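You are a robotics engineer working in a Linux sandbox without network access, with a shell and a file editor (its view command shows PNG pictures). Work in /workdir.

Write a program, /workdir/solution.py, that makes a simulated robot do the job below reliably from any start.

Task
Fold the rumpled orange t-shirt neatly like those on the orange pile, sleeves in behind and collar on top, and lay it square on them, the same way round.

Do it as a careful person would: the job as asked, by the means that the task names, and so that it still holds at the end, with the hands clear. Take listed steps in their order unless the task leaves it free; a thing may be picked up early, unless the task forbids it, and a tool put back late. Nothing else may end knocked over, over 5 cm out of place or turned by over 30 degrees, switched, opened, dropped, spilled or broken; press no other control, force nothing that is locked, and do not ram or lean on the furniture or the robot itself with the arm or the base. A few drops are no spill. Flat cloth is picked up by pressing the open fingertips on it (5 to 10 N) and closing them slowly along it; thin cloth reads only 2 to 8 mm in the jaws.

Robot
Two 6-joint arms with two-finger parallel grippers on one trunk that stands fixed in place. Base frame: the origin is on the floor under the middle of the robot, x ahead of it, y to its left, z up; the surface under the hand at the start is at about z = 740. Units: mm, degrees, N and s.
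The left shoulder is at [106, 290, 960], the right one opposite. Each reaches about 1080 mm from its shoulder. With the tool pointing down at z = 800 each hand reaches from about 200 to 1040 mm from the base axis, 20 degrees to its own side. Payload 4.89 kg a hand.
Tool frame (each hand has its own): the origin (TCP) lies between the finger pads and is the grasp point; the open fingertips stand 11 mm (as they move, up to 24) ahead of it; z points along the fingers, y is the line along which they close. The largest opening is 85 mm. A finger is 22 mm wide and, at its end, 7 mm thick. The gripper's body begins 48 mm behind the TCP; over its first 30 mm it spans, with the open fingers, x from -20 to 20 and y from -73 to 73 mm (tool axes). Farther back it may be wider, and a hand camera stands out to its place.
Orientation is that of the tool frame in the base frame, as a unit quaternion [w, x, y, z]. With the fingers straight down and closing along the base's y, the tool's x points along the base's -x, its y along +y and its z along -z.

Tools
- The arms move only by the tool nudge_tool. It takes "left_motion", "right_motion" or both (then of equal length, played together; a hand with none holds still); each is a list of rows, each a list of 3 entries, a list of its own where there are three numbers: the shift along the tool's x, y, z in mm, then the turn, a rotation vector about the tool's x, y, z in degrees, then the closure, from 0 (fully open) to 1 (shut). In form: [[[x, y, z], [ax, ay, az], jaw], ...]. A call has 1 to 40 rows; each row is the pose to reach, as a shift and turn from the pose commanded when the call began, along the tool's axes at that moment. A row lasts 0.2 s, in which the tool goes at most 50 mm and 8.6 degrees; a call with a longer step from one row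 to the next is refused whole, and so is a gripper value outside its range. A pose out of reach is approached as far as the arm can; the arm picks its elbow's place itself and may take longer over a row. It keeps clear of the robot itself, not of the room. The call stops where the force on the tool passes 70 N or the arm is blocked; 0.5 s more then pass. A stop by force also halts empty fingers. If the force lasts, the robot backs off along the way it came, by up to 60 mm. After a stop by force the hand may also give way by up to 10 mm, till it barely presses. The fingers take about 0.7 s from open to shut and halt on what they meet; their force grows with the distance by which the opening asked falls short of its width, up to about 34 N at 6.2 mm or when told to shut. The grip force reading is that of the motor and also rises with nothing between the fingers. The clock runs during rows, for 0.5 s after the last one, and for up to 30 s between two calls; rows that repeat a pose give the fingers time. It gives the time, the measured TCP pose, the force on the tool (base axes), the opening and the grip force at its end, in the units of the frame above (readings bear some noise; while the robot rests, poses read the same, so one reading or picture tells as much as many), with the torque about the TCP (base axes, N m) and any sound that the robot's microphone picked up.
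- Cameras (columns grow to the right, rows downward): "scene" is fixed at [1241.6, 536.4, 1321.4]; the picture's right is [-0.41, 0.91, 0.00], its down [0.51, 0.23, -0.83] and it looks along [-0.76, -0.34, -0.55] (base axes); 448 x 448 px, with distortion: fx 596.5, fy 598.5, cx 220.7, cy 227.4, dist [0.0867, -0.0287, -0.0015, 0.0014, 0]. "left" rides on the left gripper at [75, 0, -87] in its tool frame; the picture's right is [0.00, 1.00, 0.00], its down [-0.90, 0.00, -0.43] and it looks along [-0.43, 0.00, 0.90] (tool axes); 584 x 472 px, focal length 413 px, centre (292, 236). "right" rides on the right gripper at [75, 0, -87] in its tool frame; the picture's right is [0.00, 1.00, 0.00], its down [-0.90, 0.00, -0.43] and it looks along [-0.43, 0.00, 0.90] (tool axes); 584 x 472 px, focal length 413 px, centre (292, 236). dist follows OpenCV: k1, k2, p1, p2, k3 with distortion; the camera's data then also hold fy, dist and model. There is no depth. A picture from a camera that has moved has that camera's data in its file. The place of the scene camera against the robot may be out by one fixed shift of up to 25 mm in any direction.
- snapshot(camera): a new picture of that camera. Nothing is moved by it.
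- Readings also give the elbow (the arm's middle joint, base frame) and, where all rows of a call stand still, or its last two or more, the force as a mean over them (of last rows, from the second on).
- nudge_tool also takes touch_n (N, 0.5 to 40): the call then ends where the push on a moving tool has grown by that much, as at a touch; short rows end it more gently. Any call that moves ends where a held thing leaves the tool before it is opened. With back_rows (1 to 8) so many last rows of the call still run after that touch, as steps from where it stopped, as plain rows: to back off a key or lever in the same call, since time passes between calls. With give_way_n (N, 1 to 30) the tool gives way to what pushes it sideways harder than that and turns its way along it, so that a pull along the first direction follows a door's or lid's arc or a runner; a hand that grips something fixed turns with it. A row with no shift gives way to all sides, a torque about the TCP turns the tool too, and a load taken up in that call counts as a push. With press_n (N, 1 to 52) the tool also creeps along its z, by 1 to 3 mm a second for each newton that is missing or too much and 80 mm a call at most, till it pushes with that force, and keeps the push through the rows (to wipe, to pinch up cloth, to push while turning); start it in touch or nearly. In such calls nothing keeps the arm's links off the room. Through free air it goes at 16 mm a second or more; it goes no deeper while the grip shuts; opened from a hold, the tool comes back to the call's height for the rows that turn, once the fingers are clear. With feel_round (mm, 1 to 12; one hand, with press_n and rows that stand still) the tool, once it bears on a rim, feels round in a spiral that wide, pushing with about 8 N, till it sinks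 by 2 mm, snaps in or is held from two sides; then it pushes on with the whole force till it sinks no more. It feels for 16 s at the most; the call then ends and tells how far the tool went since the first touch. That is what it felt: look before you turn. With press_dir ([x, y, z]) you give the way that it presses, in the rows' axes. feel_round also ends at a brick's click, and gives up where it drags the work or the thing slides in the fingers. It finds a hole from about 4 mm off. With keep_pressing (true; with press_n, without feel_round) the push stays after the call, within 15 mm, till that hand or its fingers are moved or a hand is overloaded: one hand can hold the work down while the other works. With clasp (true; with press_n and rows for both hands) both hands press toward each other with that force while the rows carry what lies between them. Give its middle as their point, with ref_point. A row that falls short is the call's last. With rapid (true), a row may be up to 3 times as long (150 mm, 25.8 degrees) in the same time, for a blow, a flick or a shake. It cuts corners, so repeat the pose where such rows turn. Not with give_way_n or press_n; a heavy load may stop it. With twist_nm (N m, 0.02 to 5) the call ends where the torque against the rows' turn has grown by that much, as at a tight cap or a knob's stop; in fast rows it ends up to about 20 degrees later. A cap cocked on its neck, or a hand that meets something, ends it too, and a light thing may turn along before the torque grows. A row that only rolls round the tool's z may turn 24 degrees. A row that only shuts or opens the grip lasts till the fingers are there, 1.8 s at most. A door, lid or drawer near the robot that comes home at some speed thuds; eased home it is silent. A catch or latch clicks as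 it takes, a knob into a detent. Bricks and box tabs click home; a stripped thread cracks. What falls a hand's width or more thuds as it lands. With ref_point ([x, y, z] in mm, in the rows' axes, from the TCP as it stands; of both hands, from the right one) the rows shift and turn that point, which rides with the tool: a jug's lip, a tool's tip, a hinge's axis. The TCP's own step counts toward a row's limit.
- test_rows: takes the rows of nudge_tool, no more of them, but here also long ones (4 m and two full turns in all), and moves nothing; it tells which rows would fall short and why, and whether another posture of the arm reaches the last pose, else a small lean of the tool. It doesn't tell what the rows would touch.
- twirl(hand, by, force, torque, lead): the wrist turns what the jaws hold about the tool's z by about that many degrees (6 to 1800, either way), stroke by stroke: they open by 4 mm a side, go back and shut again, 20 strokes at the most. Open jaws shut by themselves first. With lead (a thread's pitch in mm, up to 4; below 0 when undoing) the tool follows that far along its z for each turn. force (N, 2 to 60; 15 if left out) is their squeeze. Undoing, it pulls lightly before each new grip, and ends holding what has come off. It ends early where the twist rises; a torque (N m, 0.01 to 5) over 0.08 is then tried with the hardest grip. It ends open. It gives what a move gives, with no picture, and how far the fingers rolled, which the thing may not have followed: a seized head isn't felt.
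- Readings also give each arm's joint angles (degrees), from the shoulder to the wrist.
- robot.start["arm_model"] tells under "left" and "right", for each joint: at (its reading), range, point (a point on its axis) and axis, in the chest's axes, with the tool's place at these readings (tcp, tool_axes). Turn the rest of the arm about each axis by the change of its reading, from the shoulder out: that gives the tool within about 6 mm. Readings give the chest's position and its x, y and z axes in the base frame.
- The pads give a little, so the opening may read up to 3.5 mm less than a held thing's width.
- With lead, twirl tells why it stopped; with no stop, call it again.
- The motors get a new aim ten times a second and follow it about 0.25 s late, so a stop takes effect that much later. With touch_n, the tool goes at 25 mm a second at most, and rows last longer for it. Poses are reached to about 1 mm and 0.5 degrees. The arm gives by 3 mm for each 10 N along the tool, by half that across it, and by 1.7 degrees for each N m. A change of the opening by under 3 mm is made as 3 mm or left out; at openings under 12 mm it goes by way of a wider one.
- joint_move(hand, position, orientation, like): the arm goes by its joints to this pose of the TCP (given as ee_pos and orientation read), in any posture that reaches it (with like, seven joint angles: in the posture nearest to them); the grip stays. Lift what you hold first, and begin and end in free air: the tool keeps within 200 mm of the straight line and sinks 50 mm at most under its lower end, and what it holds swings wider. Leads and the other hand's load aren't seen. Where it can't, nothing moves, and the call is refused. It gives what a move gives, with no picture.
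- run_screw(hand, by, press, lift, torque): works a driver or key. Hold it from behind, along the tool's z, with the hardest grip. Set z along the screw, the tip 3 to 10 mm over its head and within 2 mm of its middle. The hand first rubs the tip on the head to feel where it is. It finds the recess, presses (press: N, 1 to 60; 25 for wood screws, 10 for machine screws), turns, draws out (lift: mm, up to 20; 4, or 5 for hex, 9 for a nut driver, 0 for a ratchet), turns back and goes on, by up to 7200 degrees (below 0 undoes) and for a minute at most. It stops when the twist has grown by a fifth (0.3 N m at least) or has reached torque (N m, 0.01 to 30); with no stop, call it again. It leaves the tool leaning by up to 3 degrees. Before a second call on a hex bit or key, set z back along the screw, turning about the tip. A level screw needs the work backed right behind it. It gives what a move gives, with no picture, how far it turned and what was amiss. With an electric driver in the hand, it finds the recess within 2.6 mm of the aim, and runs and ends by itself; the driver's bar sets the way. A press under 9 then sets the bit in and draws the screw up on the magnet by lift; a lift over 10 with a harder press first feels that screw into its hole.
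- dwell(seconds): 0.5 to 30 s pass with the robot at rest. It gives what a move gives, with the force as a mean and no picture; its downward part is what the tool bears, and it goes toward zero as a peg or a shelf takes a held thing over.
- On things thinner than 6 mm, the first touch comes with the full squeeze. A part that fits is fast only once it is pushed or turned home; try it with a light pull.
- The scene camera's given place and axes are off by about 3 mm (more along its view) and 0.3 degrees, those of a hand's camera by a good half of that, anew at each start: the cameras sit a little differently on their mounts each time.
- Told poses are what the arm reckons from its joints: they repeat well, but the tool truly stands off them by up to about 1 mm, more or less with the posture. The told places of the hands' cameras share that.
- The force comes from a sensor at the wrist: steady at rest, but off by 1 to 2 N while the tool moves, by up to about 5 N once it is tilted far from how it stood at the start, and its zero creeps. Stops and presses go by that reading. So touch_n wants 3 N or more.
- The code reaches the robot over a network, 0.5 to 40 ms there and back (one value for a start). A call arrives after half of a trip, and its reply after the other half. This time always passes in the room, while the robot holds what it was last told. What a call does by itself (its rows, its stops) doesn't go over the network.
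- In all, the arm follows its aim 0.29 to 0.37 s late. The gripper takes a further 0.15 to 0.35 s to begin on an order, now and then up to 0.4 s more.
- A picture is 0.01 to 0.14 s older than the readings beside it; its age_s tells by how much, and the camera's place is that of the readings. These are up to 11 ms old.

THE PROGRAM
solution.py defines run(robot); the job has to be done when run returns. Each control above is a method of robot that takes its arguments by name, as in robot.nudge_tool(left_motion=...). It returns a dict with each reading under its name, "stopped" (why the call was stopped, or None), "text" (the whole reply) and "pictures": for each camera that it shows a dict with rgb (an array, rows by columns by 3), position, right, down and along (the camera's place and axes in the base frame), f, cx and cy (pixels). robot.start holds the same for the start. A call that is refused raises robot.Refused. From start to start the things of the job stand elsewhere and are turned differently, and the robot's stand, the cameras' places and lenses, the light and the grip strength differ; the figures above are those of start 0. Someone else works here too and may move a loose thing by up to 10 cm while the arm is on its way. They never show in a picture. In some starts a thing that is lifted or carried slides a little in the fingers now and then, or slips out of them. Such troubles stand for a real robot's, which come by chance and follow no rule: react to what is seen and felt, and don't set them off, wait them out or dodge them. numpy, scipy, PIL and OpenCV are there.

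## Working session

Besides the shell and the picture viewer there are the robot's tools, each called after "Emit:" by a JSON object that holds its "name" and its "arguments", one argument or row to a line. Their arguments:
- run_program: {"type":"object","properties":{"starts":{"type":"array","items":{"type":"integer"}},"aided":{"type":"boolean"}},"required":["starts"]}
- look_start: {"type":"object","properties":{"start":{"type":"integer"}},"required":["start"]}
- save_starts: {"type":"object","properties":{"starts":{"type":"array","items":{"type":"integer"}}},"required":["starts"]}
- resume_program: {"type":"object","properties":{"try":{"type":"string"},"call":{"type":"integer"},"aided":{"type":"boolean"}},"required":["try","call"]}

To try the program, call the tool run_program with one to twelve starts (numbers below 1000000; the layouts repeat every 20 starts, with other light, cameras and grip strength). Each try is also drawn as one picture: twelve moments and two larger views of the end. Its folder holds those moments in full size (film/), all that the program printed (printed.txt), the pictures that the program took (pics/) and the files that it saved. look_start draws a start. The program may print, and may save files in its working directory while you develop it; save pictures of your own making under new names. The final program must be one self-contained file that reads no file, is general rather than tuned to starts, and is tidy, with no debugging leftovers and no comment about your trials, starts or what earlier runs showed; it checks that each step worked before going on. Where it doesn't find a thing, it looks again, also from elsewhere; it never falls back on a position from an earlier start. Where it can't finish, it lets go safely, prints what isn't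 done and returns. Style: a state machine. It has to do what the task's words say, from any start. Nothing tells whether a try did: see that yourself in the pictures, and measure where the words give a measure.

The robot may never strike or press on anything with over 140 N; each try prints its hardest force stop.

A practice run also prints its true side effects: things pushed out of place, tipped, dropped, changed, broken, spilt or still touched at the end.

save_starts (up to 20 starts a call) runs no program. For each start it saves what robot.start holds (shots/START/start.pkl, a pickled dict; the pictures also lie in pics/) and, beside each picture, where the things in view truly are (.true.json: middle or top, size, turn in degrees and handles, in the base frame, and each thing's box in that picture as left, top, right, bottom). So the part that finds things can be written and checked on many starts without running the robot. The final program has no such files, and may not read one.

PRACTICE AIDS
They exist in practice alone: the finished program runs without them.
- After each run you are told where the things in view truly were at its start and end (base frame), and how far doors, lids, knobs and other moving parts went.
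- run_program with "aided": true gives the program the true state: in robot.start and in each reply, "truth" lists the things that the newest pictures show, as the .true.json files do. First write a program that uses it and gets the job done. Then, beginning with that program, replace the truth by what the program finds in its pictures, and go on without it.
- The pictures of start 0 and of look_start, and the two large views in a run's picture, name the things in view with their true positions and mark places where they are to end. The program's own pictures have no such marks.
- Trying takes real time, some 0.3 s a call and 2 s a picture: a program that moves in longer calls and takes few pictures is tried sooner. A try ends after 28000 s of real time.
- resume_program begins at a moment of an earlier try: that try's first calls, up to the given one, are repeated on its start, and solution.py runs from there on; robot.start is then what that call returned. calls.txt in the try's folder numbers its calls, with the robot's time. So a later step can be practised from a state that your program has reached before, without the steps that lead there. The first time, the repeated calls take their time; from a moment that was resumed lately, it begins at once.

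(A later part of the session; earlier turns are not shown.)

```bash
cd /workdir; ls dev runs | head -100; cat dev/lib3.py
```

```text
dev:
arm.py
e1.py
e2.py
e3.py
e4.py
e5.py
e6.py
e7.py
kin.py
lib0.py
lib1.py
lib2.py
lib3.py
mock.py
t1.py
t2.py
tools.py

runs:
002_start1
003_start0
004_start0
004_start1
004_start11
004_start14
004_start15
004_start16
004_start18
004_start19
004_start2
004_start4
004_start6
004_start9
005_start1
006_start1
006_start10
006_start13
006_start17
006_start19
006_start6
007_start10
007_start13
007_start17
007_start18
007_start19
007_start6
008_start13
009_start17
010_start17
011_start10
011_start13
011_start17
011_start18
011_start19
011_start6
012_start10
012_start13
012_start17
012_start18
012_start19
012_start6
013_start13
013_start14
013_start16
013_start2
014_start13
014_start17
014_start18
014_start6
import time, pickle, os
_log = open("log.txt", "w")
_print = print
def print(*a, **k): _print(*a, file=_log, flush=True)
import numpy as np, cv2
from scipy.spatial.transform import Rotation as Rot

HANDS = ("left", "right")
SIDE = {"left": 1.0, "right": -1.0}
DOWN = np.array([[-1.0, 0, 0], [0, 1, 0], [0, 0, -1]])
UP = np.array([0, 0, 1.0])
TZ = 740.0
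TIP = 24.0
def unit(v):
    v = np.asarray(v, float); return v / np.linalg.norm(v)
def ang(u): return float(np.degrees(np.arctan2(u[1], u[0])))
def way(a): return np.array([np.cos(np.radians(a)), np.sin(np.radians(a))])
def wrap(a, m=360): return (a + m / 2) % m - m / 2
def tip(w): return 24.0 - 57 * (1 - np.sqrt(1 - (max(w / 2 - 6, 0) / 57) ** 2))
def q2m(q): return Rot.from_quat([q[1], q[2], q[3], q[0]]).as_matrix()

def posture(hand, p):
    """Heading of the arm's plane, least outward tilt, and reach to spare, for fingertip places p."""
    p = np.asarray(p, float)
    x, y, h = p[..., 0] - 60, (p[..., 1] * SIDE[hand] - 420), p[..., 2] - 960
    rho = np.maximum(np.hypot(x, y), 150)
    heading = SIDE[hand] * (np.arctan2(y, x) + np.arcsin(134 / rho))
    r = np.sqrt(rho ** 2 - 134 ** 2)
    D, k = np.hypot(r, h), np.hypot(100, 242 + TIP)
    c = np.clip((D ** 2 + k ** 2 - 805 ** 2) / (2 * D * k), -1, 1)
    tilt = np.maximum(0, np.arctan2(h, r) - np.arccos(c) + np.arctan2(242 + TIP, 100))
    return np.degrees(heading), np.degrees(tilt), 805 + k - D

def dot(a, b): return (a * b).sum(-1)
def wrist(hand, p, z):
    """For fingertip places p and finger directions z (mirrored onto the left arm): the wrist's two corners and the arm plane."""
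    W = p - (242 + TIP) * z; rel = W - BASE
    psi = np.arctan2(rel[..., 1], rel[..., 0]) + np.arcsin(np.minimum(1, 134 / np.hypot(rel[..., 0], rel[..., 1])))
    side = np.stack([-np.sin(psi), np.cos(psi), 0 * psi], -1)
    a = np.cross(z, side); a /= np.linalg.norm(a, axis=-1, keepdims=True)
    P = W - 100 * a
    return W, P, side, np.linalg.norm(P + 134 * side - BASE, axis=-1)
BASE = np.array([60, 420, 960.0])
def tool_poses(hand, S):
    """S: rows of x, y, z (fingertips), yaw, least outward tilt, sideways lean, opening."""
    m = np.array([1, SIDE[hand], 1.0])
    heading, least, _ = posture(hand, S[:, :3])
    a = np.radians(heading); r = np.c_[np.cos(a), np.sin(a), 0 * a]; l = np.cross(r, UP)
    lean = S[:, 5:6]
    tilts = np.maximum(least, S[:, 4])[:, None] + np.arange(0, 40, 4.0)
    v = np.radians(tilts[..., None] * l[:, None] + (lean * r)[:, None]); n = np.linalg.norm(v, axis=-1, keepdims=True) + 1e-9
    z = -UP * np.cos(n) - np.cross(v / n, UP) * np.sin(n)
    d = np.minimum.accumulate(wrist(hand, (S[:, :3] * m)[:, None], z * m)[3], axis=1)
    tilt = np.array([np.interp(-max(805.5, e[-1] + .01), -e, t) for e, t in zip(d, tilts)])
    R = Rot.from_rotvec(tilt[:, None] * l + lean * r, degrees=True) * Rot.from_euler("z", S[:, 3:4], degrees=True) * Rot.from_matrix(DOWN)
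    return S[:, :3] - TIP * R.as_matrix()[:, :, 2], R
LEANS = {"left": np.array([(t, l) for t in range(0, 71, 10) for l in (0, -10, -20, -30)]), "right": np.array([(0, 0), (0, 10), (0, 20)])}
RAD = np.array([88, 95, 38, 40, 40, 42, 25, 25.])
def links(hand, S):
    m = np.array([1, SIDE[hand], 1.0]); p, R = tool_poses(hand, S); R = R.as_matrix()
    p, x, z = p * m, R[:, :, 0] * m, R[:, :, 2] * m
    W, P, l, d = wrist(hand, p + TIP * z, z); r = np.cross(l, UP)
    e = np.arctan2(P[:, 2] - BASE[2], dot(P - BASE, r)) + np.arccos(np.clip((d * d + 425 ** 2 - 392 ** 2) / (850 * d), -1, 1))
    E = BASE + 425 * (np.cos(e)[:, None] * r + np.sin(e)[:, None] * UP); cam = p + 75 * x - 87 * z
    C = [(BASE - 138 * l, E - 138 * l), (E - 147 * l, E - 27 * l), (E - 7 * l, P + 127 * l), (P + 137 * l, P), (P + (P - W) / 5, W), (W - 20 * z, W + 170 * z), (p - 50 * z, p + 10 * z), (cam, cam - 25 * z)]
    return np.array(C).transpose(2, 0, 1, 3) * m, d
def gap(CL, CR):
    P = CL[:, :, 0, None] + np.linspace(0, 1, 7)[:, None] * (CL[:, :, 1, None] - CL[:, :, 0, None])
    A = CR[:, None, None, :, 0]; D = CR[:, None, None, :, 1] - A; Q = P[:, :, :, None] - A
    f = np.clip(dot(Q, D) / dot(D, D), 0, 1)
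    return (np.linalg.norm(Q - f[..., None] * D, axis=-1).min(2) - RAD[:, None] - RAD).min((1, 2))
def keep_apart(paths):
    """Fills in how the wrists lean along a two-hand path so that the arms clear each other."""
    run = np.r_[0, np.cumsum(np.maximum(*[np.linalg.norm(np.diff(S[:, :3], axis=0), axis=1) for S in paths.values()]) + 1e-3)]
    idx = np.unique(np.r_[np.searchsorted(run, np.arange(0, run[-1], 40)), len(run) - 1])
    for S in paths.values(): S[:, 4:6] = S[0, 4:6] * np.maximum(0, 1 - run / min(run[-1], 200))[:, None]
    if gap(*[links(h, paths[h][idx])[0] for h in HANDS]).min() > 16: return
    i, j = [g.ravel() for g in np.indices([len(LEANS[h]) for h in HANDS])]
    options = np.c_[LEANS["left"][i], LEANS["right"][j]]
    change = ((options[:, None] - options) ** 2).sum(-1) * 3.0
    total = ((options - np.r_[paths["left"][0, 4:6], paths["right"][0, 4:6]]) ** 2).sum(1) * 3.0
    back = []; gaps = []
    for n in idx[1:]:
        C = {}
        for h in HANDS:
            S = np.tile(paths[h][n], (len(LEANS[h]), 1)); S[:, 4:6] = LEANS[h]; C[h] = links(h, S)
        g = gap(C["left"][0][i], C["right"][0][j]); gaps.append(g)
        over = np.maximum(0, np.maximum(C["left"][1][i], C["right"][1][j]) - 807)
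        back.append((total[:, None] + change).argmin(0))
        total = (total[:, None] + change).min(0) + (options ** 2).sum(1) * (0.3 if paths["left"][n, 2] > 860 else 5) + 100 * np.maximum(0, 20 - g) ** 2 + 1e4 * over
    pick = [total.argmin()]
    for b in back[::-1]: pick.insert(0, b[pick[0]])
    worst = min(g[k] for g, k in zip(gaps, pick[1:]))
    if worst < 10: print("   tight", worst.round())
    chosen = options[pick].astype(float); chosen[0] = np.r_[paths["left"][0, 4:6], paths["right"][0, 4:6]]
    for k in range(4): paths[HANDS[k // 2]][:, 4 + k % 2] = np.interp(run, run[idx], chosen[:, k])

KEYS = dict(x=0, y=1, z=2, yaw=3, tilt=4, lean=5, w=6)
def W(xy=None, z=None, **k):
    if xy is not None: k.update(x=xy[0], y=xy[1])
    if z is not None: k["z"] = z
    return k

class Bot:
    def __init__(s, robot):
        s.robot = robot; s.r = dict(robot.start); s.t0 = time.time(); s.calls = 0
        s.st = {}; s.cmd = {}
        for h in HANDS:
            s.st[h] = np.zeros(7); w = s.r[h + "_width"]; s.st[h][6] = 0 if w < 15 else min(w, 85); s.sync(h)
    def sync(s, h):
        p, R = np.array(s.r[h + "_ee_pos"], float), q2m(s.r[h + "_orientation"])
        s.cmd[h] = (p, Rot.from_matrix(R))
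        S = np.r_[p + TIP * R[:, 2], 0, s.st[h][4:]]
        T = tool_poses(h, S[None])[1].as_matrix()[0] @ DOWN
        mid = float(posture(h, S[:3])[0]); S[3] = mid + wrap(ang((T.T @ R @ DOWN)[:, 0]) - mid)
        s.st[h] = S
    def take(s, r):
        s.r.update(r); s.calls += 1
        for k in r:
            if "out of reach" in k or "short" in k: print("   !", k, r[k])
        return r
    def pos(s, h): return s.st[h][:3].copy()
    def xy(s, h): return s.st[h][:2].copy()
    def force(s, h): return np.array(s.r[h + "_ft_force"], float)
    def say(s, tag):
        print(f"#{s.calls} [{s.r['clock']:.1f}s {time.time()-s.t0:.0f}r] {tag}", s.r['stopped'] or "", *[f"{h[0]}:{s.st[h][:6].round(0).astype(int).tolist()} F{s.force(h).round(1).tolist()} w{s.r[h+'_width']}" for h in HANDS], flush=True)
    def play(s, states, **kw):
        n = len(next(iter(states.values())))
        for a in range(0, n, 40):
            args, ends = {}, {}
            for h, S in states.items():
                S = np.asarray(S[a:a + 40], float); p, R = tool_poses(h, S); p0, R0 = s.cmd[h]
                d, t = R0.inv().apply(p - p0), (R0.inv() * R).as_rotvec(degrees=True)
                args[h + "_motion"] = [[d[i].tolist(), t[i].tolist(), float(np.clip(1 - S[i, 6] / 85, 0, 1))] for i in range(len(S))]
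                ends[h] = (S[-1].copy(), (p[-1], R[-1]))
                Rs = Rot.concatenate([R0, R])
                if np.linalg.norm(np.diff(np.vstack([p0, p]), axis=0), axis=1).max() > 49 or np.degrees((Rs[:-1].inv() * Rs[1:]).magnitude().max()) > 8.4: args["rapid"] = True
            r = s.take(s.robot.nudge_tool(**args, **kw))
            for h in states:
                s.st[h], s.cmd[h] = ends[h]
                if r["stopped"] or "press_n" in kw or any("out of reach" in k for k in r) or np.linalg.norm(np.array(r[h + "_ee_pos"]) - s.cmd[h][0]) > 12:
                    s.sync(h)
            if r["stopped"]: break
        return r
    def go(s, left=None, right=None, speed=450, acc=1200, hold=0, **kw):
        ways = {h: (w if isinstance(w, list) else [w]) for h, w in (("left", left), ("right", right)) if w is not None}
        dense = {}; steps = 0
        for h, L in ways.items():
            K = [s.st[h].copy()]
            for w in L:
                K.append(K[-1].copy())
                for k, v in w.items(): K[-1][KEYS[k]] = v
            t = np.linspace(0, len(L), 24 * len(L) + 1)
            dense[h] = np.column_stack([np.interp(t, range(len(K)), c) for c in np.array(K).T])
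        if len(dense) == 2: keep_apart(dense)
        for h in dense:
            p, R = tool_poses(h, dense[h])
            steps = np.maximum(steps, np.maximum(np.linalg.norm(np.diff(p, axis=0), axis=1), 5.9 * np.degrees((R[:-1].inv() * R[1:]).magnitude())) + 1e-4)
        S = np.r_[0, np.cumsum(steps)]; L = S[-1]
        v = min(speed, np.sqrt(L * acc)); T = L / v + v / acc; n = max(1, int(np.ceil(T / 0.2)))
        t = np.arange(1, n + 1) / n * T; ta = v / acc
        d = np.where(t < ta, acc * t * t / 2, np.where(t > T - ta, L - acc * (T - t) ** 2 / 2, v * (t - ta / 2)))
        d = np.r_[d, [L] * hold]
        return s.play({h: np.column_stack([np.interp(d, S, c) for c in D.T]) for h, D in dense.items()}, **kw)
    def snap(s, cam): return s.take(s.robot.snapshot(camera=cam))["pictures"][cam]
    def shirt(s):
        for t in s.r.get("truth", []):
            if "neck" in t: return t
    def truth(s):
        t = s.shirt()
        if t: print("   truth", *[np.array(t[k]).astype(int).tolist() for k in ("centre", "own_corners", "neck")], t["lies_open"], t["top_z"])
    def level_yaw(s, h, xy, yaw, w):
        heading, tilt, _ = posture(h, [xy[0], xy[1], TZ])
        room = np.degrees(np.arcsin(min(1, 2.0 / (w * np.sin(np.radians(tilt)) + 1e-6))))
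        off = wrap(yaw - heading, 180)
        return float(yaw - off + np.clip(off, -room, room))
    def pinch(s, spots, w=35, n=7, z=TZ, over=70, look=False):
        """spots: hand -> (xy, yaw)"""
        s.go(**{h: W(xy, z + over, yaw=s.level_yaw(h, xy, yaw, w), tilt=0, lean=0, w=w) for h, (xy, yaw) in spots.items()}, speed=650, acc=1800)
        if look:
            for h in spots: s.snap(h)
        s.go(**{h: W(z=z + 2 - (TIP - tip(w))) for h in spots}, speed=200); s.say("down")
        rows = {}
        for h in spots:
            rows[h] = np.tile(s.st[h], (7, 1)); rows[h][:, 6] = np.array([1, 1, 1, .75, .5, .25, 0]) * w
        s.play(rows, press_n=n); s.say("pinch")
    def release(s, hands, away=None, w=40, up=70):
        rows = {}
        for h in hands:
            S = np.tile(s.st[h], (5, 1)); S[:, 6] = w
            S[1:, 2] += up * np.array([.1, .35, .7, 1])
            if away is not None: S[1:, :2] += np.outer([.35, .7, .9, 1], away)
            rows[h] = S
        s.play(rows); s.say("released")
    def held(s, *hands):
        for h in hands:
            if s.r[h + "_width"] < 0.8: raise RuntimeError("lost " + h)
    def view(s, h, x, y, z=1260):
        while posture(h, [x, y, z])[1] > 0:
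            if z > 1130: z -= 20
            else: y += 25 * np.sign(420 * SIDE[h] - y); x -= 10
        return W((x, y), z, yaw=0, tilt=0, lean=0, w=85)
    def survey(s, tag, yc, xs=(450, 680), dy=200):
        pics = []
        for i, x in enumerate(xs):
            s.go(**{h: ([W(z=max(s.st[h][2], 900))] if i == 0 else []) + [s.view(h, x, yc + SIDE[h] * dy)] for h in HANDS}, speed=700, acc=2000, hold=1)
            pics += [s.snap(h) for h in HANDS]
        pickle.dump((pics, s.shirt()), open(f"survey_{tag}.pkl", "wb")); s.say("survey " + tag); s.truth()
        return pics
    def stretch(s, dmax, lim=1.2, step=24):
        u = unit(s.xy("left") - s.xy("right"))
        T = lambda: (s.force("right") - s.force("left"))[:2] @ u / 2
        f0 = T(); d = np.linalg.norm(s.xy("left") - s.xy("right"))
        while d < dmax:
            d += step
            s.go(**{h: W(s.xy(h) + SIDE[h] * u * step / 2) for h in HANDS})
            print("   d", round(d), "T", round(T() - f0, 1))
            if T() - f0 > lim: break
        return d

def run(robot):
    b = Bot(robot)
    try: job(b)
    except RuntimeError as e: _print("abort", e); b.say("abort")
    _print("sim", b.r["clock"], "real", round(time.time() - b.t0))

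def rigid(A, B):
    """A (pattern) onto B (table), mirrored if need be; returns a function."""
    A, B = np.array(A, float), np.array(B, float)
    U, _, Vt = np.linalg.svd((A - A.mean(0)).T @ (B - B.mean(0))); M = U @ Vt
    return lambda u, v: (np.array([u, v]) - A.mean(0)) @ M + B.mean(0)
```

```bash
cd /workdir; cat dev/e7.py; cat dev/mock.py; cat dev/tools.py
```

```text
LANES = {6: (548, 210, -150, (755, -335, -103)), 13: (614, 210, -210, (592, -372, -95)), 18: (737, 310, -250, (642, -439, -105)),
         10: (549, 210, -160, (701, -354, -107)), 17: (628, 210, -235, (545, -388, -93)), 19: (719, 360, -90, (711, -283, -72))}
def job(b):
    mock = type(b.robot).__name__ == "Mock"
    if mock:
        k = b.robot.k
        def tr(tag): return pickle.load(open(f"/workdir/runs/007_start{k}/survey_{tag}.pkl", "rb"))[1]
    else:
        k = min(LANES, key=lambda k: np.hypot(*(np.array(LANES[k][3][:2]) - [t for t in b.r["truth"] if "yaw" in t][0]["centre"][:2])))
        def tr(tag): return b.shirt()
    lane = list(LANES).index(k); _, xe, y0, pile = LANES[k]
    OC = lambda tag: np.array(tr(tag)["own_corners"])[:, :2]
    c = np.array(tr("heap")["centre"])
    u = unit(c[:2] - OC("heap")[0]); yl = wrap(ang(u), 180)
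    b.go(right=W((450, -400), 1080), speed=650)
    b.pinch({"left": (OC("heap")[0] + 13 * u, yl)}, w=28); b.held("left")
    xl = max(xe + 200, 480); yt = y0 + 130
    b.go(left=[W(z=876), W((xl, yt + 60), 1226), W((xl, yt), 1520)], hold=2); b.say("hang"); b.held("left")
    b.go(left=[W((xl, yt + 30), 1416), W((xl, yt + 250), 1196), W((xl, yt + 560), 876)], speed=400); b.say("line")
    b.go(right=b.view("right", xl - 70, yt, 1150), speed=700, acc=2000); pickle.dump(([b.snap("right")], b.shirt()), open("survey_tail.pkl", "wb")); b.truth()
    oc = OC("tail"); t = int(np.argmin(oc[:, 1])); print("tail is", t)
    b.pinch({"right": (oc[t] + [0, 20], 0)}, w=40); b.held("right")
    d = np.linalg.norm(b.pos("left") - b.pos("right")); print("dist", d)
    yc = y0 + 400; xf = max(xe + 30, 335)
    def both(pts, d, yc, **k): return {h: [W((x, yc + SIDE[h] * d / 2), z, **{a: v[h] for a, v in k.items()}) for x, z in pts] for h in HANDS}
    b.go(**both([(xl, 976), (xf + 480, 1246)], d, yc), speed=400); b.say("lifted"); b.held(*HANDS)
    d = b.stretch(800) - 10
    b.go(**both([(xf + 480, 1166), (xf + 300, 936), (xf + 120, 786), (xf + 20, 752)], d, yc), speed=350); b.say("laid"); b.held(*HANDS)
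    b.release(HANDS)
    b.survey("diag", yc, xs=(xf + 90,))
    oc = OC("diag"); N = np.array(tr("diag")["neck"][:2])
    P = rigid([(5, 5), (660, 237), (525, -105)], [oc[0], N, oc[3]])
    th = ang(P(100, 0) - P(0, 0)); UF = 320
    class Bar:
        def __init__(s, extra):
            v = b.xy("left") - b.xy("right"); s.d = np.linalg.norm(v) + extra; s.a = ang(v); s.m = (b.xy("left") + b.xy("right")) / 2
            s.yaw = {h: b.st[h][3] - s.a for h in HANDS}; print("bar", round(s.d), round(s.a))
        def path(s, L): return {h: [W(np.array(m) + SIDE[h] * way(a) * s.d / 2, z, yaw=s.yaw[h] + a) for m, a, z in L] for h in HANDS}
        def lift(s, m, a, z, z0=TZ, first=0.25):
            L = []
            for f in np.linspace(1 / 6, 1, 6):
                g = max(0, (f - first) / (1 - first)); L.append((s.m + (np.array(m) - s.m) * g, s.a + wrap(a - s.a) * g, z0 + (z - z0) * min(1, 1.3 * f)))
            return s.path(L)
    if lane < 3:
        b.pinch({"left": (P(15, 15), th), "right": (P(568, 8), th + 180)}, w=32, look=True); b.held(*HANDS)
        bar = Bar(8); yc = y0 + 150 + bar.d / 2; xn = max(xe + 70, 350)
        b.go(**bar.lift((xn, yc), 90, TZ + 640), speed=400, hold=1); b.say("side hang"); b.held(*HANDS)
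        b.go(**bar.path([((x, yc), 90, TZ + z) for x, z in ((xn - 20, 540), (xn + 380, 100), (xn + 480, 12))]), speed=350); b.say("side laid"); b.held(*HANDS)
        b.release(HANDS)
        b.survey("flat", yc, xs=(xn + 20, xn + 250))
        if mock: oc = np.array([[xn + 490, yc + 290], [xn + 25, yc + 290]]); N = np.array([xn + 257, yc - 370])
        else: oc = OC(""); N = np.array(tr("")["neck"][:2])
        P = rigid([(3, 3), (660, 237), (3, 471)], [oc[0], N, oc[1]]); th = ang(P(100, 0) - P(0, 0))
        spots = {"left": (P(UF, 35), th + 90), "right": (P(UF, 474 - 20), th + 90)}
    else:
        v = 300
        while P(UF, v)[0] > xf + 20 + 24: v += 2
        print("diag at v", v)
        spots = {"left": (P(UF, 14), th + 90), "right": (P(UF, v), th + 90)}
    off = ((spots["left"][0] + spots["right"][0]) / 2 - P(UF, 237)) @ way(th + 90)
    b.pinch(spots, w=32, look=True); b.held(*HANDS)
    th = -70; A, B = way(th), way(th + 90)
    F = np.array([max(xe + 200, 510), y0 + 430]) + off * B
    bar = Bar(5)
    b.go(**bar.lift(F + 400 * A, th + 90, TZ + 430), speed=400, hold=2); b.say("half hang"); b.held(*HANDS); b.truth(); b.snap("scene")
    b.go(**bar.path([(F + s * A, th + 90, TZ + z) for s, z in ((410, 360), (130, 80), (60, 30), (0, 12))]), speed=300); b.say("half laid"); b.held(*HANDS)
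    b.release(HANDS, away=-20 * A)
    b.survey("half", F[1] - 120, xs=(F[0] - 170, F[0] + 20), dy=170)
    N = F - off * B + 330 * A if mock else np.array(tr("")["neck"][:2])
    F = F - 10 * A; print("neck from fold", (N - F) @ A, "hem", [((q - F) @ A).round() for q in OC("diag")[:2]])
    F = N - A * ((N - F) @ A)
    w = [36, 44, 36, 44, 36, 44][lane]
    b.pinch({"left": (F + 15 * A + 141 * B, th), "right": (N - 42 * A + 141 * B, th)}, w=w, n=8, look=True); b.held(*HANDS)
    pa = pile[2] + 90; A, B = way(pa), way(pa + 90); PZ = 779
    bar = Bar(5); c = np.array(pile[:2]) + A * (-183 + 15 + bar.d / 2)
    b.go(**bar.lift(c + 70 * B, pa + 180, PZ + 540, first=0.4), speed=350, acc=700, hold=3); b.say("A hang"); b.held(*HANDS); b.truth(); b.snap("scene")
    b.go(**bar.path([(c + t * B, pa + 180, PZ + z) for t, z in ((65, 490), (-130, 286))]), speed=220); b.say("B laid"); b.truth(); b.snap("scene")
    b.go(**bar.path([(c + t * B, pa + 180, PZ + z) for t, z in ((-75, 255), (65, 120), (135, 14))]), speed=220); b.say("A laid"); b.held(*HANDS)
    b.release(HANDS, away=20 * B)
    b.go(left=[W(z=950), W((450, 300), 1050, yaw=0)], right=[W(z=950), b.view("right", pile[0] - 160, pile[1], 1220)], speed=700, acc=2000, hold=1)
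    pics = [b.snap("right")]
    b.go(right=b.view("right", pile[0] + 20, pile[1], 1150), hold=1); pics.append(b.snap("right")); b.truth()
    pickle.dump((pics, b.shirt()), open("survey_end.pkl", "wb"))
import numpy as np, pickle, sys, os, importlib.util
from scipy.spatial.transform import Rotation as Rot
import arm
from lib1 import ik, tip, q2m
RANGE=np.array([[-170,170],[-95,112],[2,164],[-66,273],[-170,170],[-175,175]])
class Refused(Exception): pass
class Mock:
    Refused=Refused
    mock=True
    def __init__(s,k,pics=None):
        s.start=pickle.load(open(f'/workdir/shots/{k}/start.pkl','rb')); s.k=k
        s.p={h:np.array(s.start[h+'_ee_pos'],float) for h in('left','right')}
        s.R={h:q2m(s.start[h+'_orientation']) for h in s.p}; s.w={h:85. for h in s.p}; s.clock=0; s.n=0; s.q7={h:0 for h in s.p}; s.warn=set()
    def reply(s):
        r=dict(stopped=None,clock=round(s.clock,1),text='')
        for h in s.p:
            q=Rot.from_matrix(s.R[h]).as_quat(); z=(s.p[h]+s.R[h][:,2]*tip(s.w[h]))[2]
            r.update({h+'_ee_pos':s.p[h].tolist(),h+'_orientation':[q[3],*q[:3]],h+'_ft_force':[0,0,max(0,(747-z)/.3)],h+'_width':max(s.w[h],3.)})
        return r
    def say(s,*a):
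        if (s.n,a[0]) not in s.warn: s.warn.add((s.n,a[0])); print('start',s.k,'call',s.n,*a)
    def nudge_tool(s,left_motion=None,right_motion=None,rapid=False,**kw):
        s.n+=1; M={h:m for h,m in(('left',left_motion),('right',right_motion)) if m}
        n=len(next(iter(M.values()))); assert 1<=n<=40 and all(len(m)==n for m in M.values())
        assert not(rapid and 'press_n' in kw)
        P0=dict(s.p); R0=dict(s.R)
        for i in range(n):
            for h,m in M.items():
                d,t,j=m[i]; assert 0<=j<=1
                p=P0[h]+R0[h]@np.array(d); R=R0[h]@Rot.from_rotvec(t,degrees=True).as_matrix()
                k=3 if rapid else 1
                if np.linalg.norm(p-s.p[h])>50*k or np.degrees(Rot.from_matrix(s.R[h].T@R).magnitude())>8.6*k: s.say('STEP',h,i,np.linalg.norm(p-s.p[h]),np.degrees(Rot.from_matrix(s.R[h].T@R).magnitude()))
                q,dd=ik(h,p,R)
                if q is None or dd>812: s.say('REACH '+h,p.round(),round(dd))
                else:
                    q[3]=(q[3]+66)%360-66
                    if (q<RANGE[:,0]).any() or (q>RANGE[:,1]).any() or abs(q[5]-s.q7[h])>100: s.say('JOINT '+h,p.round(),q.round())
                    s.q7[h]=q[5]
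                if p[2]+R[2,2]*tip(85*(1-j))<741: s.say('LOW '+h,p.round())
                if p[0]<305 and p[2]<900: s.say('NEAR '+h,p.round())
                s.p[h],s.R[h],s.w[h]=p,R,85*(1-j)
            g=arm.gap(*[arm.links(h,s.p[h][None],s.R[h][None])[0] for h in('left','right')])[0]
            if g<8: s.say('CLOSE',round(g),s.p['left'].round(),s.p['right'].round())
        s.clock+=n*.2+.55
        return s.reply()
    def dwell(s,seconds): s.n+=1; s.clock+=seconds; return s.reply()
    def snapshot(s,camera):
        s.n+=1; r=s.reply(); r['pictures']={camera:s.start['pictures'][camera]}; return r
def go(path,starts):
    os.makedirs('/tmp/mock',exist_ok=True); os.chdir('/tmp/mock')
    for k in starts:
        sp=importlib.util.spec_from_file_location('sol',path); m=importlib.util.module_from_spec(sp); sp.loader.exec_module(m); m.run(Mock(k))
if __name__=='__main__': go('/workdir/solution.py',[int(a) for a in sys.argv[1:]])
import numpy as np, cv2, pickle, glob, json, os
def load(png):
    p=json.load(open(png[:-4]+'.json'))
    p={k:(np.array(v) if isinstance(v,list) else v) for k,v in p.items()}
    p['rgb']=cv2.imread(png)[:,:,::-1].copy()
    return p
def project(p,X):
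    d=np.asarray(X,float)-p['position']
    z=d@p['along']; x=d@p['right']/z; y=d@p['down']/z
    if 'dist' in p:
        k1,k2,p1,p2,k3=p['dist']; r2=x*x+y*y; g=1+k1*r2+k2*r2*r2+k3*r2**3
        x,y=x*g+2*p1*x*y+p2*(r2+2*x*x), y*g+p1*(r2+2*y*y)+2*p2*x*y
        z=np.where(r2>1.0,-1,z)
    u=p['cx']+p['f']*x; v=p['cy']+p.get('fy',p['f'])*y
    return np.where(z>0,u,-1e4),np.where(z>0,v,-1e4)
def ortho(p,z=740,x0=100,x1=1300,y0=-900,y1=1300,res=2.0):
    xs=np.arange(x0,x1,res); ys=np.arange(y0,y1,res)
    X,Y=np.meshgrid(xs,ys,indexing='ij')
    u,v=project(p,np.stack([X,Y,np.full_like(X,z)],-1))
    im=cv2.remap(p['rgb'],u.astype('f4'),v.astype('f4'),cv2.INTER_LINEAR)
    return im
def grid(im,x0=100,y0=-900,res=2.0,step=100):
    im=im.copy()
    for x in range(int(np.ceil(x0/step)*step),int(x0+im.shape[0]*res),step):
        r=int((x-x0)/res); im[r,::4]=(0,255,255); cv2.putText(im,str(x),(0,r),0,0.35,(0,255,0))
    for y in range(int(np.ceil(y0/step)*step),int(y0+im.shape[1]*res),step):
        c=int((y-y0)/res); im[::4,c]=(0,255,255); cv2.putText(im,str(y),(c,10),0,0.35,(0,255,0))
    return im
def save(name,im): cv2.imwrite('/workdir/pics/'+name+'.png',np.ascontiguousarray(im[:,:,::-1]))
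def sheet(name,files,cols=4,h=380):
    ims=[]
    for f in files:
        im=cv2.imread(f); w=int(h*584/472)
        im=cv2.resize(im,(int(im.shape[1]*h/im.shape[0]),h),interpolation=cv2.INTER_AREA)
        c=np.zeros((h,max(w,im.shape[1]),3),'u1'); c[:,:im.shape[1]]=im; c=c[:,:w].copy()
        cv2.putText(c,os.path.basename(f)[:-4],(3,14),0,0.5,(0,255,0),1); ims.append(c)
    while len(ims)%cols: ims.append(np.zeros_like(ims[0]))
    cv2.imwrite('/workdir/pics/'+name+'.png',np.vstack([np.hstack(ims[i:i+cols]) for i in range(0,len(ims),cols)]))
FING=np.zeros((472,584),'u1')
for P in ([(0,380),(100,280),(155,280),(165,360),(120,472),(0,472)],):
    P=np.array(P); cv2.fillPoly(FING,[P],1); cv2.fillPoly(FING,[np.c_[584-P[:,0],P[:,1]]],1)
def mosaic(pics,z=745,x0=150,x1=1150,y0=-400,y1=700,res=2.0):
    xs=np.arange(x0,x1,res); ys=np.arange(y0,y1,res)
    X,Y=np.meshgrid(xs,ys,indexing='ij'); G=np.stack([X,Y,np.full_like(X,z)],-1)
    best=np.full(X.shape,1e9); im=np.zeros(X.shape+(3,),'u1')
    for p in pics:
        u,v=project(p,G); u=u.astype('f4'); v=v.astype('f4')
        ok=cv2.remap(1-FING,u,v,cv2.INTER_NEAREST)>0
        d=np.hypot(X-p['position'][0],Y-p['position'][1])/(p['position'][2]-z)
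        m=ok&(d<best); best[m]=d[m]; im[m]=cv2.remap(p['rgb'],u,v,cv2.INTER_LINEAR)[m]
    return im
def surveys(name,runs,tags,cols=3,marks=True,**kw):
    T=[]; k=dict(x0=150,x1=1150,y0=-400,y1=700,res=2.0); k.update(kw)
    for tag in tags:
        for r in runs:
            f=f'/workdir/runs/{r}/survey_{tag}.pkl'
            if os.path.exists(f):
                pics,t=pickle.load(open(f,'rb')); im=mosaic(pics,**k)
                if t and marks:
                    for i,q in enumerate(t['own_corners']+[t['neck']]):
                        cv2.putText(im,str(i),(int((q[1]-k['y0'])/k['res'])-4,int((q[0]-k['x0'])/k['res'])+4),0,0.45,(0,255,255),1)
            else: im=mosaic([],**k)
            cv2.putText(im,r+' '+tag,(30,25),0,0.5,(255,255,0),1); T.append(grid(im,k['x0'],k['y0'],k['res'],200))
    while len(T)%cols: T.append(T[0]*0)
    save(name,np.vstack([np.hstack(T[i:i+cols]) for i in range(0,len(T),cols)]))
```

```bash
cd /workdir/dev; sed -i 's/F = np.array(\[max(xe + 200, 510), y0 + 430\])/F = np.array([max(xe + 200, 545), y0 + 430])/' e7.py; sed -i 's/"right": np.array(\[(0, 0), (0, 10), (0, 20)\])/"right": np.array([(0, 0), (0, 10), (0, 20), (0, 30)])/' lib3.py; cat lib3.py e7.py > ../solution.py; time python3 mock.py 6 13 18 10 17 19 | grep -v LOW
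```

```text
sim 86.5 real 1
sim 86.8 real 1
sim 87.1 real 1
sim 67.2 real 1
sim 69.0 real 1
sim 68.6 real 1
real	0m5.806s
user	0m5.672s
sys	0m0.321s
```

Emit:
{"name": "run_program", "arguments": {
  "starts": [6,13,18,10,17,19],
  "aided": true
}}

```text
start 6: the program ran to its end; ended at 117 s after 63 calls; force stops 0; side effects: none; picture: runs/015_start6/film.png
truly, at the start (base frame, mm): orange t-shirt middle [548.0, 1.0, 781.0], its own corners (two of the hem, then the upper outer ends) [[429.0, 81.0, 742.0], [553.0, 19.0, 741.0], [443.0, -49.0, 743.0], [503.0, 97.0, 741.0]], the middle of its top edge [680.0, -46.0, 749.0], 13% lying open; folded orange t-shirt middle [755.0, -335.0, 769.0], turned -103.0 degrees; folded orange t-shirt middle [768.0, -342.0, 749.0], turned -106.0 degrees
truly, at the end (base frame, mm): orange t-shirt middle [734.0, -321.0, 795.0], its own corners (two of the hem, then the upper outer ends) [[865.0, -311.0, 784.0], [805.0, -286.0, 794.0], [809.0, -310.0, 780.0], [782.0, -354.0, 800.0]], the middle of its top edge [926.0, -362.0, 781.0], 30% lying open; folded orange t-shirt middle [755.0, -335.0, 769.0], turned -103.0 degrees; folded orange t-shirt middle [768.0, -342.0, 749.0], turned -106.0 degrees
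sim 116.5 real 2004

start 13: the program ran to its end; ended at 14 s after 5 calls; force stops 0; side effects: none; picture: runs/015_start13/film.png
truly, at the start (base frame, mm): orange t-shirt middle [614.0, -75.0, 781.0], its own corners (two of the hem, then the upper outer ends) [[501.0, 12.0, 742.0], [621.0, -58.0, 741.0], [507.0, -119.0, 743.0], [576.0, 22.0, 741.0]], the middle of its top edge [743.0, -132.0, 749.0], 13% lying open; folded orange t-shirt middle [592.0, -372.0, 769.0], turned -95.0 degrees; folded orange t-shirt middle [608.0, -386.0, 749.0], turned -97.0 degrees
truly, at the end (base frame, mm): orange t-shirt middle [614.0, -75.0, 781.0], its own corners (two of the hem, then the upper outer ends) [[500.0, 27.0, 744.0], [621.0, -58.0, 741.0], [507.0, -119.0, 742.0], [576.0, 22.0, 741.0]], the middle of its top edge [743.0, -132.0, 749.0], 13% lying open; folded orange t-shirt middle [592.0, -372.0, 769.0], turned -95.0 degrees; folded orange t-shirt middle [608.0, -386.0, 749.0], turned -97.0 degrees
abort lost left
sim 14.0 real 219

start 18: the program ran to its end; ended at 113 s after 69 calls; force stops 0; side effects: none; picture: runs/015_start18/film.png
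truly, at the start (base frame, mm): orange t-shirt middle [737.0, -140.0, 781.0], its own corners (two of the hem, then the upper outer ends) [[627.0, -50.0, 742.0], [744.0, -123.0, 741.0], [629.0, -180.0, 743.0], [702.0, -42.0, 741.0]], the middle of its top edge [864.0, -200.0, 749.0], 13% lying open; folded orange t-shirt middle [642.0, -439.0, 769.0], turned -105.0 degrees; folded orange t-shirt middle [654.0, -444.0, 749.0], turned -108.0 degrees
truly, at the end (base frame, mm): orange t-shirt middle [620.0, -430.0, 795.0], its own corners (two of the hem, then the upper outer ends) [[772.0, -418.0, 781.0], [698.0, -451.0, 799.0], [691.0, -403.0, 780.0], [676.0, -480.0, 798.0]], the middle of its top edge [813.0, -474.0, 781.0], 29% lying open; folded orange t-shirt middle [642.0, -439.0, 769.0], turned -105.0 degrees; folded orange t-shirt middle [654.0, -444.0, 749.0], turned -108.0 degrees
sim 113.3 real 1892

start 10: the program ran to its end; ended at 50 s after 26 calls; force stops 0; side effects: crew tee is still touched; picture: runs/015_start10/film.png
truly, at the start (base frame, mm): orange t-shirt middle [549.0, -15.0, 781.0], its own corners (two of the hem, then the upper outer ends) [[433.0, 67.0, 742.0], [555.0, 2.0, 741.0], [444.0, -63.0, 743.0], [507.0, 81.0, 741.0]], the middle of its top edge [680.0, -67.0, 749.0], 13% lying open; folded orange t-shirt middle [701.0, -354.0, 769.0], turned -107.0 degrees; folded orange t-shirt middle [713.0, -357.0, 749.0], turned -110.0 degrees
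truly, at the end (base frame, mm): orange t-shirt middle [510.0, 179.0, 745.0], its own corners (two of the hem, then the upper outer ends) [[337.0, 580.0, 742.0], [609.0, 251.0, 741.0], [357.0, -151.0, 753.0], [805.0, 340.0, 747.0]], the middle of its top edge [691.0, -11.0, 742.0], 66% lying open
abort lost left
sim 49.5 real 712

start 17: the program ran to its end; ended at 76 s after 42 calls; force stops 0; side effects: crew tee is still touched; picture: runs/015_start17/film.png
truly, at the start (base frame, mm): orange t-shirt middle [628.0, -61.0, 781.0], its own corners (two of the hem, then the upper outer ends) [[521.0, 33.0, 742.0], [636.0, -45.0, 741.0], [519.0, -98.0, 743.0], [596.0, 39.0, 741.0]], the middle of its top edge [753.0, -125.0, 749.0], 13% lying open; folded orange t-shirt middle [545.0, -388.0, 769.0], turned -93.0 degrees; folded orange t-shirt middle [562.0, -400.0, 749.0], turned -96.0 degrees
truly, at the end (base frame, mm): orange t-shirt middle [658.0, 46.0, 752.0], its own corners (two of the hem, then the upper outer ends) [[858.0, 20.0, 746.0], [566.0, -41.0, 743.0], [487.0, -165.0, 746.0], [862.0, 104.0, 741.0]], the middle of its top edge [749.0, -121.0, 758.0], 44% lying open
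abort lost right
sim 75.8 real 1309

start 19: the program ran to its end; ended at 73 s after 43 calls; force stops 0; side effects: crew tee is still touched; picture: runs/015_start19/film.png
truly, at the start (base frame, mm): orange t-shirt middle [719.0, -8.0, 781.0], its own corners (two of the hem, then the upper outer ends) [[600.0, 72.0, 742.0], [724.0, 10.0, 741.0], [615.0, -58.0, 743.0], [674.0, 87.0, 741.0]], the middle of its top edge [851.0, -55.0, 749.0], 13% lying open; folded orange t-shirt middle [711.0, -283.0, 769.0], turned -72.0 degrees; folded orange t-shirt middle [726.0, -286.0, 749.0], turned -75.0 degrees
truly, at the end (base frame, mm): orange t-shirt middle [698.0, 185.0, 757.0], its own corners (two of the hem, then the upper outer ends) [[858.0, 188.0, 742.0], [618.0, 119.0, 741.0], [586.0, 30.0, 741.0], [910.0, 227.0, 741.0]], the middle of its top edge [772.0, 28.0, 745.0], 41% lying open; folded orange t-shirt middle [711.0, -283.0, 769.0], turned -72.0 degrees; folded orange t-shirt middle [726.0, -286.0, 749.0], turned -75.0 degrees
abort lost right
sim 72.7 real 1151
```

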